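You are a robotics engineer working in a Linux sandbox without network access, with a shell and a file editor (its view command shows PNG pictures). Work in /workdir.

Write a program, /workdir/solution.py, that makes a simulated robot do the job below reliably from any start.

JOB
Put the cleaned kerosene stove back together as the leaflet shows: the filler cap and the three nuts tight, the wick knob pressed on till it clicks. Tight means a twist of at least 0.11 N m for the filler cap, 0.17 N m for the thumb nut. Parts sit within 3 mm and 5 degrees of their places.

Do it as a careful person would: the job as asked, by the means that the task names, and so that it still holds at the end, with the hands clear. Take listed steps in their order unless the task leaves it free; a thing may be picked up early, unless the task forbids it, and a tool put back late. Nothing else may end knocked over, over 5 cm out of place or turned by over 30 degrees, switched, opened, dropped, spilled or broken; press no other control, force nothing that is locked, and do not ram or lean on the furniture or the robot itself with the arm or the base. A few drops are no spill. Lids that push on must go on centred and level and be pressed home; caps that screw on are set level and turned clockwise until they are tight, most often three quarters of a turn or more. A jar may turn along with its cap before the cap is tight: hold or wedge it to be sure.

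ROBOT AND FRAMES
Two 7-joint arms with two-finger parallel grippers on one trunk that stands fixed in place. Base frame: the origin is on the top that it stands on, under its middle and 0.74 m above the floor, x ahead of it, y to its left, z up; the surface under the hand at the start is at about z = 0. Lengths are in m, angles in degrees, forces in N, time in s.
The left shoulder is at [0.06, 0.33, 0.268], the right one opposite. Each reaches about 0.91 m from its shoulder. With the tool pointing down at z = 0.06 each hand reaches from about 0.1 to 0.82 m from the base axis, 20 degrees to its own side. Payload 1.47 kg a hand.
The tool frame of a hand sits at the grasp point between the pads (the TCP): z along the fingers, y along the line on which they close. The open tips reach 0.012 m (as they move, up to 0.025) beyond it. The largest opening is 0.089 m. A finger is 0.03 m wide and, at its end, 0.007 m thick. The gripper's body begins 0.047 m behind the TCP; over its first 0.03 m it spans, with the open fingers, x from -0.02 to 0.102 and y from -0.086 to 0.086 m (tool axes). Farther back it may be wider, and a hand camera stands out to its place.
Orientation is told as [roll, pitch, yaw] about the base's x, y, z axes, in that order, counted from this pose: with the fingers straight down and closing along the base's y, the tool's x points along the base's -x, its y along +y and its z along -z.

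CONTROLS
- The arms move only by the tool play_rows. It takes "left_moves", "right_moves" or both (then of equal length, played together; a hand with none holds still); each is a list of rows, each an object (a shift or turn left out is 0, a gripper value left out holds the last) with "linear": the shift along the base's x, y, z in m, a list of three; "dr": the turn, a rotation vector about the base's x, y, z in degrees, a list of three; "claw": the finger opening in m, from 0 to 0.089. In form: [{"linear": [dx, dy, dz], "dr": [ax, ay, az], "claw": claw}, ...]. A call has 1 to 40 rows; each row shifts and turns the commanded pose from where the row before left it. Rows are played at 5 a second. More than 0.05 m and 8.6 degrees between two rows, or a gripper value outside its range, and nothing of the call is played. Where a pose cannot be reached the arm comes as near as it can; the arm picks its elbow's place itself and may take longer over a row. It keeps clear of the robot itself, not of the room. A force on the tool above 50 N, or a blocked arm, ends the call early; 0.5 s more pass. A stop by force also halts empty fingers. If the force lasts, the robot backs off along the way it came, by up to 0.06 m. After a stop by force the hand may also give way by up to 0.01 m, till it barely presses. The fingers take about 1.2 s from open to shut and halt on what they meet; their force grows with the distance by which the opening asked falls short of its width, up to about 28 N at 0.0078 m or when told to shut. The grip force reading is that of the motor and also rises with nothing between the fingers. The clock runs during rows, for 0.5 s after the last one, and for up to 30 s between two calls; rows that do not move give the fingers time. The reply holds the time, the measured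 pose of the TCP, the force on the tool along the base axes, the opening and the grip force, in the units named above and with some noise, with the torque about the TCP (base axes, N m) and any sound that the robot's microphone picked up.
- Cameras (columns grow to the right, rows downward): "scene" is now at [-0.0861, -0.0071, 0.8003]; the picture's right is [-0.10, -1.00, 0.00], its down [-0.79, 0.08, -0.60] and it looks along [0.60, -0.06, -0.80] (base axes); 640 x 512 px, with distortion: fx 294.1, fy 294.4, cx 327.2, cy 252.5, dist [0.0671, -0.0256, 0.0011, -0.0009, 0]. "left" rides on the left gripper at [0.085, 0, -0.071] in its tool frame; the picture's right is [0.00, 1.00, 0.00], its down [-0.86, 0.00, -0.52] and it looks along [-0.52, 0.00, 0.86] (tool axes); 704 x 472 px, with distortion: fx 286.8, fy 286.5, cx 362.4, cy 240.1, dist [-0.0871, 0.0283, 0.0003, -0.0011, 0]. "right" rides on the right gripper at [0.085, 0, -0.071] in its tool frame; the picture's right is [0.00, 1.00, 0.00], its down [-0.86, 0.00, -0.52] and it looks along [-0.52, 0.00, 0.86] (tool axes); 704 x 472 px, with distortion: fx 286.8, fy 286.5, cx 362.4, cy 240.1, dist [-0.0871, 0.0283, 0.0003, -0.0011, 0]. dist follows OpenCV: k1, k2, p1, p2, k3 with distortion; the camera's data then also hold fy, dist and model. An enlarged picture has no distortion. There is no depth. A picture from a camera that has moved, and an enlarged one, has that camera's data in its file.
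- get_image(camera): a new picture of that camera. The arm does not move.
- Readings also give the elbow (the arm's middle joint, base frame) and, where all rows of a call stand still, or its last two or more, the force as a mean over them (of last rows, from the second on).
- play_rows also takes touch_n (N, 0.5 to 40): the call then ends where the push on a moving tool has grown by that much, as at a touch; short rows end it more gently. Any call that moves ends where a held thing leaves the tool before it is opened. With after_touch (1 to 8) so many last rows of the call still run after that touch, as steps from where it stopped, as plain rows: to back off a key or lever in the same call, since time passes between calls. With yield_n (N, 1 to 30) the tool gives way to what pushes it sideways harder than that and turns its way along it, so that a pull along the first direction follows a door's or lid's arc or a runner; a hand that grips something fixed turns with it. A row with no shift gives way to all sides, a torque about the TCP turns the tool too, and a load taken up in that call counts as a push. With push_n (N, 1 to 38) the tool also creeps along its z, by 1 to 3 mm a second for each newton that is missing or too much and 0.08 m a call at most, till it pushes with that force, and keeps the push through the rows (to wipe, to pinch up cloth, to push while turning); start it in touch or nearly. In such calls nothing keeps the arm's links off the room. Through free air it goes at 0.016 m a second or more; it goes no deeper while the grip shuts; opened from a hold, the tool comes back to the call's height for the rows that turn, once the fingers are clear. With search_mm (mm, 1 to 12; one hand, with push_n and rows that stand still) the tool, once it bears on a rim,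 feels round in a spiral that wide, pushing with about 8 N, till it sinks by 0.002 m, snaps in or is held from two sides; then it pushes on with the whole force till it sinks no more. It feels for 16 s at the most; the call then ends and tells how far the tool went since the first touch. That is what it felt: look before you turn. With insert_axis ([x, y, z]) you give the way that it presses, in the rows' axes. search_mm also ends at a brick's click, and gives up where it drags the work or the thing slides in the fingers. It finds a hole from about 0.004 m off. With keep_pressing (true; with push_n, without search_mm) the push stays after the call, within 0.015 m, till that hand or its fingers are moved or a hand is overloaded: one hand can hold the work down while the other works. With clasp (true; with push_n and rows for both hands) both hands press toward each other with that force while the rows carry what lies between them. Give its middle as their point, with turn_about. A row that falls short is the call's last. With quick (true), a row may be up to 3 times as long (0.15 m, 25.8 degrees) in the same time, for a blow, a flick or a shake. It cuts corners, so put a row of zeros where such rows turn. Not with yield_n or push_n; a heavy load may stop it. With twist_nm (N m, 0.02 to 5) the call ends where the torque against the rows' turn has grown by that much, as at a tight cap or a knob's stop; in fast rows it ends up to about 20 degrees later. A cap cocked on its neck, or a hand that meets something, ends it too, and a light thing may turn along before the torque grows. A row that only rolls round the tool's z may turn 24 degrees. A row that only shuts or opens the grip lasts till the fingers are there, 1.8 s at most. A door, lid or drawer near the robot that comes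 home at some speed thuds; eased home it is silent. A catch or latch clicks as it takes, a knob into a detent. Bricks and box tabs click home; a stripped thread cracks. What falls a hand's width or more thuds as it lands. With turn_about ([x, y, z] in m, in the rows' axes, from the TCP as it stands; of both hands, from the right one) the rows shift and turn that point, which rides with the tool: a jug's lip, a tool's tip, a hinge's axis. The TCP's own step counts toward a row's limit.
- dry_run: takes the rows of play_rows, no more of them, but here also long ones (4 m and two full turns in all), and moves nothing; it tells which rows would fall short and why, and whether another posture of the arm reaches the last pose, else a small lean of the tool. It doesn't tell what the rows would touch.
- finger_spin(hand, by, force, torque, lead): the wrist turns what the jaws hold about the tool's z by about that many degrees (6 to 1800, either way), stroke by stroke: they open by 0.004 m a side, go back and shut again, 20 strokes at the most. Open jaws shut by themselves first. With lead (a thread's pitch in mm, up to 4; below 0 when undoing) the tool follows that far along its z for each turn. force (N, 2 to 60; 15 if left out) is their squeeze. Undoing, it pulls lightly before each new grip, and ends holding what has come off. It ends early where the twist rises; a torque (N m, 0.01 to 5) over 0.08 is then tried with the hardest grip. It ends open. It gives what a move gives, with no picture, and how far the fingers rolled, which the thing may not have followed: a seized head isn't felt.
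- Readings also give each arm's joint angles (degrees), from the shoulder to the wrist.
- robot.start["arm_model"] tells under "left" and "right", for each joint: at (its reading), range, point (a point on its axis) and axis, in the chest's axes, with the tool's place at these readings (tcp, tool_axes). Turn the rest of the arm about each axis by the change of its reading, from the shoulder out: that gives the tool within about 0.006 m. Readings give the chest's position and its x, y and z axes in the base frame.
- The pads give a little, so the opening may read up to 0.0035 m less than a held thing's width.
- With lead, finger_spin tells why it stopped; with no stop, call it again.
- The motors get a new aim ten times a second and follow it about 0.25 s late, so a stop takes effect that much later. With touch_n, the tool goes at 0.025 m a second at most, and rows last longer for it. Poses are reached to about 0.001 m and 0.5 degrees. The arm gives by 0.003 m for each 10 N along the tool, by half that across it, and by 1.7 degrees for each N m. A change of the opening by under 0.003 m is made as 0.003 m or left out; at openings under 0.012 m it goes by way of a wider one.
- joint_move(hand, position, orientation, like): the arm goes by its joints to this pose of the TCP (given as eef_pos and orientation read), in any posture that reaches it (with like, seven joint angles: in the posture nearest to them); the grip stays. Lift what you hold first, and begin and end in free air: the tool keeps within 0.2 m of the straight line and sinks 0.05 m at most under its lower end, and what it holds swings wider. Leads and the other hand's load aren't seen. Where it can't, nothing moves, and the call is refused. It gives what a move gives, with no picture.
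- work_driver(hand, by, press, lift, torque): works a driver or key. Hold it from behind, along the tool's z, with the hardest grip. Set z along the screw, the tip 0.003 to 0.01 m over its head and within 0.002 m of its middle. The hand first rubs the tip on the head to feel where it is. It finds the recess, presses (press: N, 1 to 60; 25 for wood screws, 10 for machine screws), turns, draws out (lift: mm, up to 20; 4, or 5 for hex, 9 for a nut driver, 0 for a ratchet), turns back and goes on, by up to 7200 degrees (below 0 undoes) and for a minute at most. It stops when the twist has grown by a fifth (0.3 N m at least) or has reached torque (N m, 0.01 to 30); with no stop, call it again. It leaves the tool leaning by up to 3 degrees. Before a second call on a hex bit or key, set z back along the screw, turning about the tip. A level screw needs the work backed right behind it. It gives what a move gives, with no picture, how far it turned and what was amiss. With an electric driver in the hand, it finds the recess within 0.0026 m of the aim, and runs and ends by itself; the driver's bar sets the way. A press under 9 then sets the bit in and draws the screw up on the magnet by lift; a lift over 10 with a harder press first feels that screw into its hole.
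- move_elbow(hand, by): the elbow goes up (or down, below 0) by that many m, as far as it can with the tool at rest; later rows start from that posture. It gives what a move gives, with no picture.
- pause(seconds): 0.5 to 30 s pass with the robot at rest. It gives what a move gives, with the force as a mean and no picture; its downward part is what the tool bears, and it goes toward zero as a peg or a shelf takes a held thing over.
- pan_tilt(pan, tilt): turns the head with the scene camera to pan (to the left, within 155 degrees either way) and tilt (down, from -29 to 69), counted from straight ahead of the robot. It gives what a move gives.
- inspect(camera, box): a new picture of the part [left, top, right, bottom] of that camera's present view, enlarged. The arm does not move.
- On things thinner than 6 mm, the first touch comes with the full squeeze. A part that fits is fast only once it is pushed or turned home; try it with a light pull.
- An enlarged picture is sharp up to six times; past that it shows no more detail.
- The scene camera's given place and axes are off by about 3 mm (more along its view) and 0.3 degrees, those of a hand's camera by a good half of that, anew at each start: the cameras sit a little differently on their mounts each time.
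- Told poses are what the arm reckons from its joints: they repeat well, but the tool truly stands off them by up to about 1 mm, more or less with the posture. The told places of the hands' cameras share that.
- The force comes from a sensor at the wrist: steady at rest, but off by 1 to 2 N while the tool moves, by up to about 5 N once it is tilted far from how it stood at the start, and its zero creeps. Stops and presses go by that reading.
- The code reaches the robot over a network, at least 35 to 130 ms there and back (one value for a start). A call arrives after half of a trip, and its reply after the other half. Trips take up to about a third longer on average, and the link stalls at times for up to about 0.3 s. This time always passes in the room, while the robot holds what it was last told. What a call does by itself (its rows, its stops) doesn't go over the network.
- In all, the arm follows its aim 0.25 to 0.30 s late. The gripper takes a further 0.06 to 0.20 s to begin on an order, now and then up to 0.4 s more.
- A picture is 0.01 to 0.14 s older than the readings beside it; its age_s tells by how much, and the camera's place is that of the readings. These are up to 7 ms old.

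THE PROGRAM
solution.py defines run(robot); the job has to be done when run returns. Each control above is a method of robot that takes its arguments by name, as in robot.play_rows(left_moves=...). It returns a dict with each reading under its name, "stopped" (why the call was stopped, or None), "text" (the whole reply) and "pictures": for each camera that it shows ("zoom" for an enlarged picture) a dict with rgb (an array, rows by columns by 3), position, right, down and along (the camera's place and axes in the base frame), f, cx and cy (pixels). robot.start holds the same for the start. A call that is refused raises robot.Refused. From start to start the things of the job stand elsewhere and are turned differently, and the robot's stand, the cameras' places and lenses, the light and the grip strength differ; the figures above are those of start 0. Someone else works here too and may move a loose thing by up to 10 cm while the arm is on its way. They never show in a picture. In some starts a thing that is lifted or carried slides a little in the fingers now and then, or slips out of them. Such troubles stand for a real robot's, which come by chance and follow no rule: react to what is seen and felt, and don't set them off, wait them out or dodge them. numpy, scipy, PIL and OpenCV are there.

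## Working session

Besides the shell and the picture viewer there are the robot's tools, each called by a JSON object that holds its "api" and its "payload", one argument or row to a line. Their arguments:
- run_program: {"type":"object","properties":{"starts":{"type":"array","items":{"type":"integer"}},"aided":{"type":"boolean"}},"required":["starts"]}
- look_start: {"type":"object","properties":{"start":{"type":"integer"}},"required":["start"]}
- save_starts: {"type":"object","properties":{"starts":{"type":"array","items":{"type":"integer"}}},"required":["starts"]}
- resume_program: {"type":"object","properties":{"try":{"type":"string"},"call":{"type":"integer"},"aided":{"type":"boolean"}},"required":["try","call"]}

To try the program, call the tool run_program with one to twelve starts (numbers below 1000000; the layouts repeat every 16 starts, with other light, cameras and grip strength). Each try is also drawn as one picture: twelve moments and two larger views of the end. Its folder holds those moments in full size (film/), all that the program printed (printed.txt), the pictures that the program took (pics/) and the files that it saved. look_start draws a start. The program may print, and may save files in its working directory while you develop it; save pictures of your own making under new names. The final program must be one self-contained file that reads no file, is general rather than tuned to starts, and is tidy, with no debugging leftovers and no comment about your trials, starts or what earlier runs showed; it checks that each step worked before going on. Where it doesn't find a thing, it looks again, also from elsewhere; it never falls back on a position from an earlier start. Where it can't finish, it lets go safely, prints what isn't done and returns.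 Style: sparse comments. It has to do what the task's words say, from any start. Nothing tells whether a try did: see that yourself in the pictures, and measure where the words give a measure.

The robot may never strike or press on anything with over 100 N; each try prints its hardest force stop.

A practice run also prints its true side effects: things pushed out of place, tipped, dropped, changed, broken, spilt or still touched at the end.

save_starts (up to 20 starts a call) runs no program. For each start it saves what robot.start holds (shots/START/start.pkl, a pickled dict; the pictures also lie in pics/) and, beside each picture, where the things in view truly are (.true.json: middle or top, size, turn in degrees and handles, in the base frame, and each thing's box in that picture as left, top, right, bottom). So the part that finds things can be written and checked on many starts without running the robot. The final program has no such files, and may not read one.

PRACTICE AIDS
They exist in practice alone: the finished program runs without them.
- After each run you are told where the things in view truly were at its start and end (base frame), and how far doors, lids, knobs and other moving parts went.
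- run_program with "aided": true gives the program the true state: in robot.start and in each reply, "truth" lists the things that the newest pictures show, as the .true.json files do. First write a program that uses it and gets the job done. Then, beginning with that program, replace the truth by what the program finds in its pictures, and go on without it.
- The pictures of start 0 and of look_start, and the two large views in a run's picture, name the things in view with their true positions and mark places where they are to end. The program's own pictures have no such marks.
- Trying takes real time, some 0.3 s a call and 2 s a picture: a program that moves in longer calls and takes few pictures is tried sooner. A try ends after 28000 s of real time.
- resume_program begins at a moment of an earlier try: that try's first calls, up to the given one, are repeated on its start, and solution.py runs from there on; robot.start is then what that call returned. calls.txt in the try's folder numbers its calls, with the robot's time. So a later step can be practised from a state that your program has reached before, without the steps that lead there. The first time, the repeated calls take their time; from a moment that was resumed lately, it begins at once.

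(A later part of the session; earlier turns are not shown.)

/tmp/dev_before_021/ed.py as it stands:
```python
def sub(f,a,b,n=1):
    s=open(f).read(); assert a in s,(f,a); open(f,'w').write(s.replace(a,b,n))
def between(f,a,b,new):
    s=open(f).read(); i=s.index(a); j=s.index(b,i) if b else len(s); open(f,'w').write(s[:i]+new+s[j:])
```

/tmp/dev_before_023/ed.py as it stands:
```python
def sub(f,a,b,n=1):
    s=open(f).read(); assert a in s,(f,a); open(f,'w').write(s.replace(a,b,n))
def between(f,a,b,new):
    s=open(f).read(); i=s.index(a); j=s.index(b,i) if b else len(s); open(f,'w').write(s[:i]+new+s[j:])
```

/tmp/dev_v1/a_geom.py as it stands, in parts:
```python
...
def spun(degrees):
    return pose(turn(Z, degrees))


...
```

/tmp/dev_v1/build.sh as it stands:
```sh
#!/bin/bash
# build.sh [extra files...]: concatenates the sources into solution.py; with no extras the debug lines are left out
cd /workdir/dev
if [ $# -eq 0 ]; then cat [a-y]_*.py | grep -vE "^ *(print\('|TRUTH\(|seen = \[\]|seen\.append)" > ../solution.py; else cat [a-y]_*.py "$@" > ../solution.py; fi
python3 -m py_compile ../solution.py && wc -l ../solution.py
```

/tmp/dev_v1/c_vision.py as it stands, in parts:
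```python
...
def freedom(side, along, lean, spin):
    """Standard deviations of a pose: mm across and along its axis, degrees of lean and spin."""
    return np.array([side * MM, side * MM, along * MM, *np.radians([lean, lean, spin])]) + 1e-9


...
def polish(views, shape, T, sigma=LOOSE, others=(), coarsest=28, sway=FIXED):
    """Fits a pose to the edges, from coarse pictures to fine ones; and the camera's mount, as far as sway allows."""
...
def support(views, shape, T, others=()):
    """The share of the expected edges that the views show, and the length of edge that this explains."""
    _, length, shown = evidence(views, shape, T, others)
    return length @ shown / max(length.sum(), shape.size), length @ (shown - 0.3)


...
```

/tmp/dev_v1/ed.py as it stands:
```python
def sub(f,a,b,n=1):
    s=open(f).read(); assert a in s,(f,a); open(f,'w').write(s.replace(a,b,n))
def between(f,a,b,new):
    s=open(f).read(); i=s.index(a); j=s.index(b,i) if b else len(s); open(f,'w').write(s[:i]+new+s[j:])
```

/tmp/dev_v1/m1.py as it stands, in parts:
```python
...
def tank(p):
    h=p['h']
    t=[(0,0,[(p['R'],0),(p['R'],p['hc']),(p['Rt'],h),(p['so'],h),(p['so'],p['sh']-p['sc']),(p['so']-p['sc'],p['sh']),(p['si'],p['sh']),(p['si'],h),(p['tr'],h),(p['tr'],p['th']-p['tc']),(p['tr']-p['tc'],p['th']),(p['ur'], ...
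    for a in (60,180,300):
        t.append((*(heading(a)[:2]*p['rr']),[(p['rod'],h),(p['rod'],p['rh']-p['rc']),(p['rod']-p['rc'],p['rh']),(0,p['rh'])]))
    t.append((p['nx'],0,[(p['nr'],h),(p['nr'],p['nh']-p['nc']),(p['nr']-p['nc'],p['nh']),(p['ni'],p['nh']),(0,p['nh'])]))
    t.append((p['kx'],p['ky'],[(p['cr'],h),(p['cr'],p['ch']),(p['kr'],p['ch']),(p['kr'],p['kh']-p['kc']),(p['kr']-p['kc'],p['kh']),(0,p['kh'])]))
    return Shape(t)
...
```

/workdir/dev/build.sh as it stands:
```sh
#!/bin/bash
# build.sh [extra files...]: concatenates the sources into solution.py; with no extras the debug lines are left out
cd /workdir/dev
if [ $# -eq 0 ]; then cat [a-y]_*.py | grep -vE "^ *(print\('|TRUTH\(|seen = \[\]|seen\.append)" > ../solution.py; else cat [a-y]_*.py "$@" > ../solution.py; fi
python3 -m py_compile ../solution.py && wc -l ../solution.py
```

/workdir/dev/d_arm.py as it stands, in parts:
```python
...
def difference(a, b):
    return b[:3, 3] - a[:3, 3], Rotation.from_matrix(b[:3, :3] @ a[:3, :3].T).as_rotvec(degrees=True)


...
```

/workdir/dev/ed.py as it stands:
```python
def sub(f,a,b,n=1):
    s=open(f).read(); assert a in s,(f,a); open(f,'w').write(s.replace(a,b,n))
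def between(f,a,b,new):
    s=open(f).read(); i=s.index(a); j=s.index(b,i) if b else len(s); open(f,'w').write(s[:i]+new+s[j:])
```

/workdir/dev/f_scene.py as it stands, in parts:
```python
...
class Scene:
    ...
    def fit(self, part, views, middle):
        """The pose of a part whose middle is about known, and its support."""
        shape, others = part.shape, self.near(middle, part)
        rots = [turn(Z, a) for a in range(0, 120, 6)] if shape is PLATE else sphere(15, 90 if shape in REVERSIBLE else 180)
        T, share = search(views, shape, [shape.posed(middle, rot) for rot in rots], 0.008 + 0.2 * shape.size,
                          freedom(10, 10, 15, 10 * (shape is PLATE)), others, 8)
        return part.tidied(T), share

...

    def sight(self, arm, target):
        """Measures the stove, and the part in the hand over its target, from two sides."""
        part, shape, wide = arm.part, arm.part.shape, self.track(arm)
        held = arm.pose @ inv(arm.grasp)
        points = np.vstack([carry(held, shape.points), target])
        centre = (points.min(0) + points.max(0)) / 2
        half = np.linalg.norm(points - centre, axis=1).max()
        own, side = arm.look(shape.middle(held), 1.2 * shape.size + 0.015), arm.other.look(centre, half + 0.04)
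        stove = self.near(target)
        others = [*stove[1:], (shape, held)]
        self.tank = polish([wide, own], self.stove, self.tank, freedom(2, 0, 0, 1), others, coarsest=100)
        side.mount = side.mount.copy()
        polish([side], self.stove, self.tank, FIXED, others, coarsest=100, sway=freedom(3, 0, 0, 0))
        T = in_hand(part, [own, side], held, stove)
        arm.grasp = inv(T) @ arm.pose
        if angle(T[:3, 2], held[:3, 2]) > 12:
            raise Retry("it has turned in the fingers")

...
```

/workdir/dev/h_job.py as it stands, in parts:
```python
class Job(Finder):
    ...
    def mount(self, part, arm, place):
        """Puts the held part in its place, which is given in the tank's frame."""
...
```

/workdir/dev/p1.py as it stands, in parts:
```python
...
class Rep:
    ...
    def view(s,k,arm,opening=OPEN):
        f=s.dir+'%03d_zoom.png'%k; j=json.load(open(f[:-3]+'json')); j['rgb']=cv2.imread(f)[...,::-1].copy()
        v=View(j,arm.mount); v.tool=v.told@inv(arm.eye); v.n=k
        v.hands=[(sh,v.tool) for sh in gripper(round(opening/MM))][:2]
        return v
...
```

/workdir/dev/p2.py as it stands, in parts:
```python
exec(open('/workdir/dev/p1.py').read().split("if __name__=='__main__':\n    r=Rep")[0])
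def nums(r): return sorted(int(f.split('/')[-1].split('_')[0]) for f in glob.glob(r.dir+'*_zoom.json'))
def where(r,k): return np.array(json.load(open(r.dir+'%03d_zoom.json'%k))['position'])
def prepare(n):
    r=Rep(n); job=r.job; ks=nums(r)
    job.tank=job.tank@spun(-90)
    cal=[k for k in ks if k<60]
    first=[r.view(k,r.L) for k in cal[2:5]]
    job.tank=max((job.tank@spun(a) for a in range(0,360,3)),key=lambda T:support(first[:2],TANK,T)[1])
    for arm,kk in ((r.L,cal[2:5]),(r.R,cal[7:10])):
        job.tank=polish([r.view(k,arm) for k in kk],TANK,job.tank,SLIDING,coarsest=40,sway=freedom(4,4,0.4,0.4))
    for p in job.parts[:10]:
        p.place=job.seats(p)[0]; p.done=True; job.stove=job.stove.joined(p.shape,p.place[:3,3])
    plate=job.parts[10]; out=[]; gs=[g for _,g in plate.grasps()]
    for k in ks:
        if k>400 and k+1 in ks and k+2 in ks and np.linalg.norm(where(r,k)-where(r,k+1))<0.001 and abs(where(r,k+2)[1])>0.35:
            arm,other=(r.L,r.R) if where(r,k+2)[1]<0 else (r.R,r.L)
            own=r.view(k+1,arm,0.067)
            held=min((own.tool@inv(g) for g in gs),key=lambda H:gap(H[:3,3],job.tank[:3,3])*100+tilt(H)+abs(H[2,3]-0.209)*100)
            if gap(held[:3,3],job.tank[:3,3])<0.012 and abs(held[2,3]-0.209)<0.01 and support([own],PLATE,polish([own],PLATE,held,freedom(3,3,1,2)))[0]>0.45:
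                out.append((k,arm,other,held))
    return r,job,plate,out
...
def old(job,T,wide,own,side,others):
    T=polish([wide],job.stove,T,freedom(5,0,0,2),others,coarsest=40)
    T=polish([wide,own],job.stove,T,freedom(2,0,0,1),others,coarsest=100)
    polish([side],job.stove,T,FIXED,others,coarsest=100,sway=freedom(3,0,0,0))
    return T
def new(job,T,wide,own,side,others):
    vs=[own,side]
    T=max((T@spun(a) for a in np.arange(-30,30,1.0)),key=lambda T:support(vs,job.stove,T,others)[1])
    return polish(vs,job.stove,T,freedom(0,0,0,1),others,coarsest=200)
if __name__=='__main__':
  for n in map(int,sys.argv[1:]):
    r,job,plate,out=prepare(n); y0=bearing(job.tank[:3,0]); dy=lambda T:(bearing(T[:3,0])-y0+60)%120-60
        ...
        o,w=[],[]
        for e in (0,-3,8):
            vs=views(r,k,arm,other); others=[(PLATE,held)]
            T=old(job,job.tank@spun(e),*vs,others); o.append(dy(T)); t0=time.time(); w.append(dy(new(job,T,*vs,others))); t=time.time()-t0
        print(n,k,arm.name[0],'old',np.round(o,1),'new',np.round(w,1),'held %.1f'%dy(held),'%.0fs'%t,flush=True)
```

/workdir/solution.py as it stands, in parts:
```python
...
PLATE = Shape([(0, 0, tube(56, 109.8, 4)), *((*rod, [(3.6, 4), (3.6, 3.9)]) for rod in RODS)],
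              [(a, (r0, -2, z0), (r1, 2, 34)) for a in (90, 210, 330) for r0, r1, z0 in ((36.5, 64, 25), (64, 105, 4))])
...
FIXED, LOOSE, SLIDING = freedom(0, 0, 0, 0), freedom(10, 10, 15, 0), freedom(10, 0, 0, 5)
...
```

View /workdir/pics/a.png

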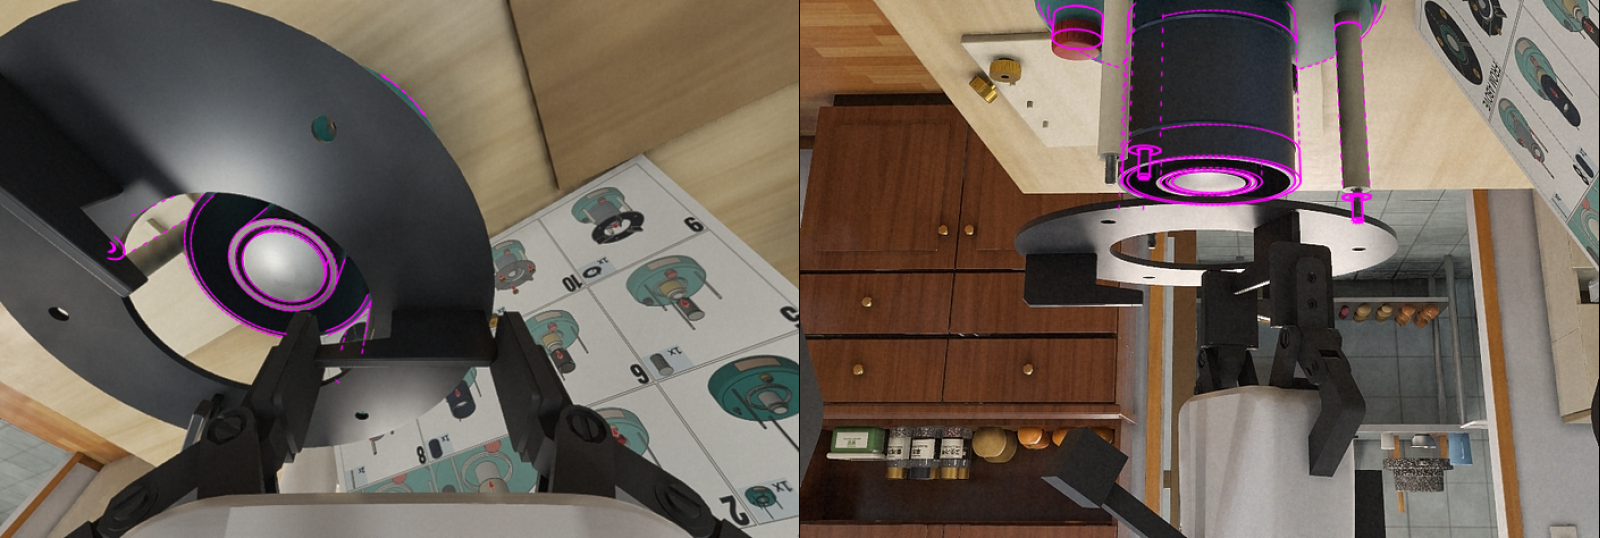

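```bash
cd /workdir/dev; python3 - <<'EOF'
from ed import *
between('p2.py','def new(','if __name__==\'__main__\':\n  for n in map','''def new(job,T,wide,own,side,others):
    T=polish([wide],job.stove,T,freedom(5,0,0,2),others,coarsest=40)
    T=polish([wide,own],job.stove,T,freedom(2,0,0,1),others,coarsest=100)
    T=max((T@spun(a) for a in range(-30,30)),key=lambda T:support([own,side],job.stove,T,others)[1])
    return polish([side],job.stove,T,freedom(0,0,0,1),others,coarsest=100,sway=freedom(3,0,0,0))
''')
sub('p2.py','''T=old(job,job.tank@spun(e),*vs,others); o.append(dy(T)); t0=time.time(); w.append(dy(new(job,T,*vs,others))); t=time.time()-t0''','''m=vs[2].mount.copy(); t0=time.time(); w.append(dy(new(job,job.tank@spun(e),*vs,others))); t=time.time()-t0; o.append((vs[2].mount-m)[0]*1e3)''')
sub('p2.py',"'old'","'sway'"); sub('p2.py','(0,-3,8)','(0,-3,8,-18)')
sub('p2.py','<0.012 and abs(held[2,3]-0.209)<0.01','<0.02 and abs(held[2,3]-0.209)<0.015')
EOF
export OMP_NUM_THREADS=1 OPENBLAS_NUM_THREADS=1; (python3 p2.py 96 97 98 99 100 101 102 > /tmp/p2a.txt 2>&1 &  python3 p2.py 103 104 105 106 107 > /tmp/p2b.txt 2>&1; wait); cat /tmp/p2a.txt /tmp/p2b.txt
```

```text
96 634 l sway [0.1 0.1 0.1 0.1] new [1.6 1.6 1.6 1.6] held 1.4 6s
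97 568 l sway [-0.1 -0.1 -0.  -0. ] new [-0.2 -0.2 -0.3 -0.3] held 0.2 6s
98 551 l sway [-0.1 -0.1 -0.1 -0.1] new [0.1 0.1 0.  0.1] held -0.1 6s
99 664 l sway [1.3 1.3 1.3 1.3] new [-0.3 -0.3 -0.2 -0.3] held -0.5 6s
100 525 l sway [0.3 0.3 0.3 0.3] new [-0.2 -0.2 -0.1 -0.2] held 0.3 6s
101 637 l sway [0.6 0.6 0.6 0.6] new [0. 0. 0. 0.] held 0.1 6s
103 542 l sway [0.6 0.6 0.6 0.6] new [-0.3 -0.3 -0.3 -0.3] held 0.3 6s
104 548 l sway [-2.5 -2.5 -2.4 -2.4] new [-0.1 -0.1 -0.1 -0. ] held 0.3 6s
104 553 l sway [-1.2 -1.3 -1.5 -1.1] new [-10.6 -10.5  -9.3 -10.3] held 0.8 6s
105 661 l sway [1.9 1.9 1.9 2. ] new [0.4 0.4 0.4 0.4] held -0.3 6s
106 630 l sway [-0.4 -0.4 -0.4 -0.4] new [-0.2 -0.2 -0.2 -0.2] held -0.4 6s
106 635 l sway [-0.2 -0.2 -0.2 -0.2] new [-0.1 -0.2 -0.2 -0.2] held -2.7 6s
106 726 l sway [-0.5 -0.5 -0.5 -0.5] new [-0.2 -0.2 -0.2 -0.2] held -6.0 6s
107 640 l sway [2.3 2.3 2.2 2.3] new [-0.2 -0.2 -0.2 -0.2] held 0.2 6s
107 645 l sway [2.2 2.2 2.1 2.1] new [-0.2 -0.2 -0.3 -0.2] held 2.5 6s
107 650 l sway [1.9 1.9 1.9 2. ] new [-0.2 -0.2 -0.2 -0.3] held 0.7 6s
```

```bash
cd /workdir/dev; python3 - <<'EOF'
from ed import *
between('p2.py','    T=max((T@spun(a) for a in range(-30,30))','if __name__==\'__main__\':\n  for n in map','''    fits=[]
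    for a in range(-24,25,3):
        v=copy.copy(side); v.mount=side.mount.copy()
        P=polish([v],job.stove,T@spun(a),freedom(0,0,0,2),others,coarsest=100,sway=freedom(3,0,0,0))
        fits.append((support([v],job.stove,P,others)[1],P,v))
    s,P,v=max(fits,key=lambda f:f[0])
    rival=max(f[0] for f in fits if abs(difference(f[1],P)[1][2])>1.5)
    EXTRA.append((rival/s,polish([own,v],job.stove,P,freedom(0,0,0,1),others,coarsest=200)))
    side.mount=v.mount
    return P
EXTRA=[]
''')
sub('p2.py',"'held %.1f'%dy(held)","'both',np.round([dy(P) for _,P in EXTRA[-3:]],1),'rival %.2f'%max(s for s,_ in EXTRA[-3:]),'held %.1f'%dy(held)")
sub('p2.py','(0,-3,8,-18)','(0,-4,13)')
EOF
export OMP_NUM_THREADS=1 OPENBLAS_NUM_THREADS=1; (python3 p2.py 96 97 98 99 100 101 103 105 > /tmp/p2a.txt 2>&1 &  python3 p2.py 104 106 107 > /tmp/p2b.txt 2>&1; wait); cat /tmp/p2a.txt /tmp/p2b.txt
```

```text
96 634 l sway [0.1 0.1 0.1] new [1.6 1.6 1.6] both [1.7 1.7 1.7] rival 0.77 held 1.4 11s
97 568 l sway [-0. -0. -0.] new [-0.4 -0.4 -0.3] both [0.2 0.2 0.2] rival 0.64 held 0.2 11s
98 551 l sway [-0.1 -0.1 -0.1] new [0.2 0.3 0.2] both [0.4 0.4 0.4] rival 0.76 held -0.1 12s
99 664 l sway [1.3 1.3 1.3] new [-0.2 -0.2 -0.2] both [-0.1 -0.1 -0.1] rival 0.60 held -0.5 12s
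100 525 l sway [0.3 0.3 0.3] new [-0.1 -0.1 -0.1] both [0.1 0.1 0. ] rival 0.74 held 0.3 11s
101 637 l sway [0.6 0.6 0.6] new [0. 0. 0.] both [0.3 0.3 0.3] rival 0.78 held 0.1 10s
103 542 l sway [0.6 0.6 0.6] new [-0.3 -0.3 -0.3] both [-0.2 -0.2 -0.2] rival 0.64 held 0.3 10s
105 661 l sway [1.9 1.9 1.9] new [0.3 0.3 0.4] both [0.1 0.1 0.1] rival 0.57 held -0.3 10s
104 548 l sway [-2.4 -2.4 -2.3] new [0.2 0.2 0.3] both [0.6 0.6 0.5] rival 0.72 held 0.3 12s
104 553 l sway [-2. -2. -2.] new [0.2 0.3 0.2] both [0.5 0.5 0.5] rival 0.68 held 0.8 11s
106 630 l sway [-0.4 -0.4 -0.4] new [-0.1 -0.1 -0.1] both [-0.1 -0.1 -0.1] rival 0.54 held -0.4 11s
106 635 l sway [-0.2 -0.2 -0.2] new [-0.2 -0.2 -0.2] both [-0.2 -0.2 -0.2] rival 0.49 held -2.7 12s
106 726 l sway [-0.5 -0.5 -0.6] new [-0.2 -0.2 -0.2] both [-0.1 -0.1 -0.1] rival 0.50 held -6.0 11s
107 640 l sway [2.2 2.2 2.2] new [-0.  -0.  -0.1] both [0.2 0.2 0.2] rival 0.51 held 0.2 11s
107 645 l sway [2.1 2.  2.1] new [-0.1 -0.  -0.1] both [0.5 0.5 0.5] rival 0.56 held 2.5 10s
107 650 l sway [1.9 1.8 1.8] new [-0.2 -0.1 -0.2] both [0.4 0.5 0.4] rival 0.55 held 0.7 11s
```

```bash
cd /workdir/dev; python3 - <<'EOF'
from ed import *
sub('f_scene.py','''        side.mount = side.mount.copy()
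        polish([side], self.stove, self.tank, FIXED, others, coarsest=100, sway=freedom(3, 0, 0, 0))
''','''        side, self.tank = self.register(side, others, 24 * (shape is PLATE))
        if shape is PLATE:
            self.tank = polish([own, side], self.stove, self.tank, freedom(0, 0, 0, 1), others, coarsest=200)
''')
sub('f_scene.py','''    def sight(self, arm, target):
        """Measures the stove, and the part in the hand over its target, from two sides."""
''','''    def register(self, view, others, spin):
        """The idle hand's view laid on to the stove, and the stove's pose, whose turn may be off by up to spin."""
        fits = []
        for a in range(-spin, spin + 1, 3):
            moved = copy.copy(view)
            moved.mount = view.mount.copy()
            T = polish([moved], self.stove, self.tank @ spun(a), freedom(0, 0, 0, spin / 12), others,
                       coarsest=100, sway=freedom(3, 0, 0, 0))
            fits.append((support([moved], self.stove, T, others)[1], moved, T))
        return max(fits, key=lambda fit: fit[0])[1:]

    def sight(self, arm, target):
        """Measures the stove, and the part in the hand over its target, from two sides. The plate hides the rods
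        from its own hand's camera, so the other one has to tell how they stand."""
''')
EOF
./build.sh; diff /tmp/solution_v1.py ../solution.py
```

```text
1639 ../solution.py
1050a1051,1061
>     def register(self, view, others, spin):
>         """The idle hand's view laid on to the stove, and the stove's pose, whose turn may be off by up to spin."""
>         fits = []
>         for a in range(-spin, spin + 1, 3):
>             moved = copy.copy(view)
>             moved.mount = view.mount.copy()
>             T = polish([moved], self.stove, self.tank @ spun(a), freedom(0, 0, 0, spin / 12), others,
>                        coarsest=100, sway=freedom(3, 0, 0, 0))
>             fits.append((support([moved], self.stove, T, others)[1], moved, T))
>         return max(fits, key=lambda fit: fit[0])[1:]
> 
1052c1063,1064
<         """Measures the stove, and the part in the hand over its target, from two sides."""
---
>         """Measures the stove, and the part in the hand over its target, from two sides. The plate hides the rods
>         from its own hand's camera, so the other one has to tell how they stand."""
1062,1063c1074,1076
<         side.mount = side.mount.copy()
<         polish([side], self.stove, self.tank, FIXED, others, coarsest=100, sway=freedom(3, 0, 0, 0))
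---
>         side, self.tank = self.register(side, others, 24 * (shape is PLATE))
>         if shape is PLATE:
>             self.tank = polish([own, side], self.stove, self.tank, freedom(0, 0, 0, 1), others, coarsest=200)
```

{"api": "run_program", "payload": {
  "starts": [106]
}}

```text
start 106: the program ran to its end; ended at 2096 s after 1208 calls; force stops 0; side effects: none; picture: runs/028_start106/film.png
truly, at the start (base frame, m): kerosene stove tank middle [0.532, 0.016, 0.094], turned -83.0 degrees; wick ring middle [0.654, -0.412, 0.031], turned -95.0 degrees; wick guide middle [0.555, -0.17, 0.027], turned -49.0 degrees; inner flame tube middle [0.537, -0.325, 0.043], turned 136.0 degrees; outer flame tube middle [0.443, -0.31, 0.042], turned -56.0 degrees; stove chimney middle [0.47, -0.44, 0.061], turned 75.0 degrees; stove top plate middle [0.482, 0.367, 0.031], turned 161.0 degrees; spacer post middle [0.658, -0.356, 0.064], turned 92.0 degrees; spacer post middle [0.656, -0.286, 0.064], turned 92.0 degrees; spacer post middle [0.653, -0.216, 0.064], turned 92.0 degrees; filler cap middle [0.504, 0.191, 0.016], turned -86.0 degrees; wick knob middle [0.651, 0.403, 0.017], turned 89.0 degrees; thumb nut middle [0.595, 0.171, 0.015], turned 35.0 degrees; thumb nut middle [0.677, 0.242, 0.011], turned -154.0 degrees; thumb nut middle [0.679, 0.326, 0.011], turned 173.0 degrees; stove leaflet middle [0.234, -0.038, 0.133], turned 88.0 degrees
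truly, at the end (base frame, m): kerosene stove tank middle [0.533, 0.016, 0.094], turned -83.0 degrees; wick ring middle [0.533, 0.016, 0.083], turned 35.0 degrees; wick guide middle [0.533, 0.016, 0.079], turned -3.0 degrees; inner flame tube middle [0.533, 0.016, 0.135], turned 170.0 degrees; outer flame tube middle [0.533, 0.016, 0.132], turned -4.0 degrees; stove chimney middle [0.532, 0.016, 0.113], turned -174.0 degrees; stove top plate middle [0.533, 0.016, 0.189], turned 157.0 degrees; spacer post middle [0.498, -0.065, 0.116], turned 122.0 degrees; spacer post middle [0.479, 0.086, 0.116], turned 133.0 degrees; spacer post middle [0.62, 0.027, 0.116], turned 109.0 degrees; filler cap middle [0.449, 0.005, 0.07], turned -113.0 degrees; wick knob middle [0.583, -0.051, 0.073], turned 34.0 degrees; thumb nut middle [0.479, 0.086, 0.183], turned -30.0 degrees; thumb nut middle [0.62, 0.027, 0.183], turned -92.0 degrees; thumb nut middle [0.498, -0.065, 0.183], turned 173.0 degrees; first stove board middle [0.541, -0.305, 0.019], turned 92.0 degrees
thumb nut: it slipped out of the fingers
The stove is assembled.
```

```bash
cd /workdir; wc -l solution.py; cmp solution.py runs/028_start106/solution.py && echo "same as run 028"; cp solution.py /tmp/solution_v2.py; rm -rf /tmp/dev_v2; cp -r dev /tmp/dev_v2; ls runs | tail -5; df -h /workdir | tail -1
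```

```text
1639 solution.py
same as run 028
025_start96
025_start97
025_start98
025_start99
028_start106
/dev/vda        252G  5.4G   76G   7% /
```

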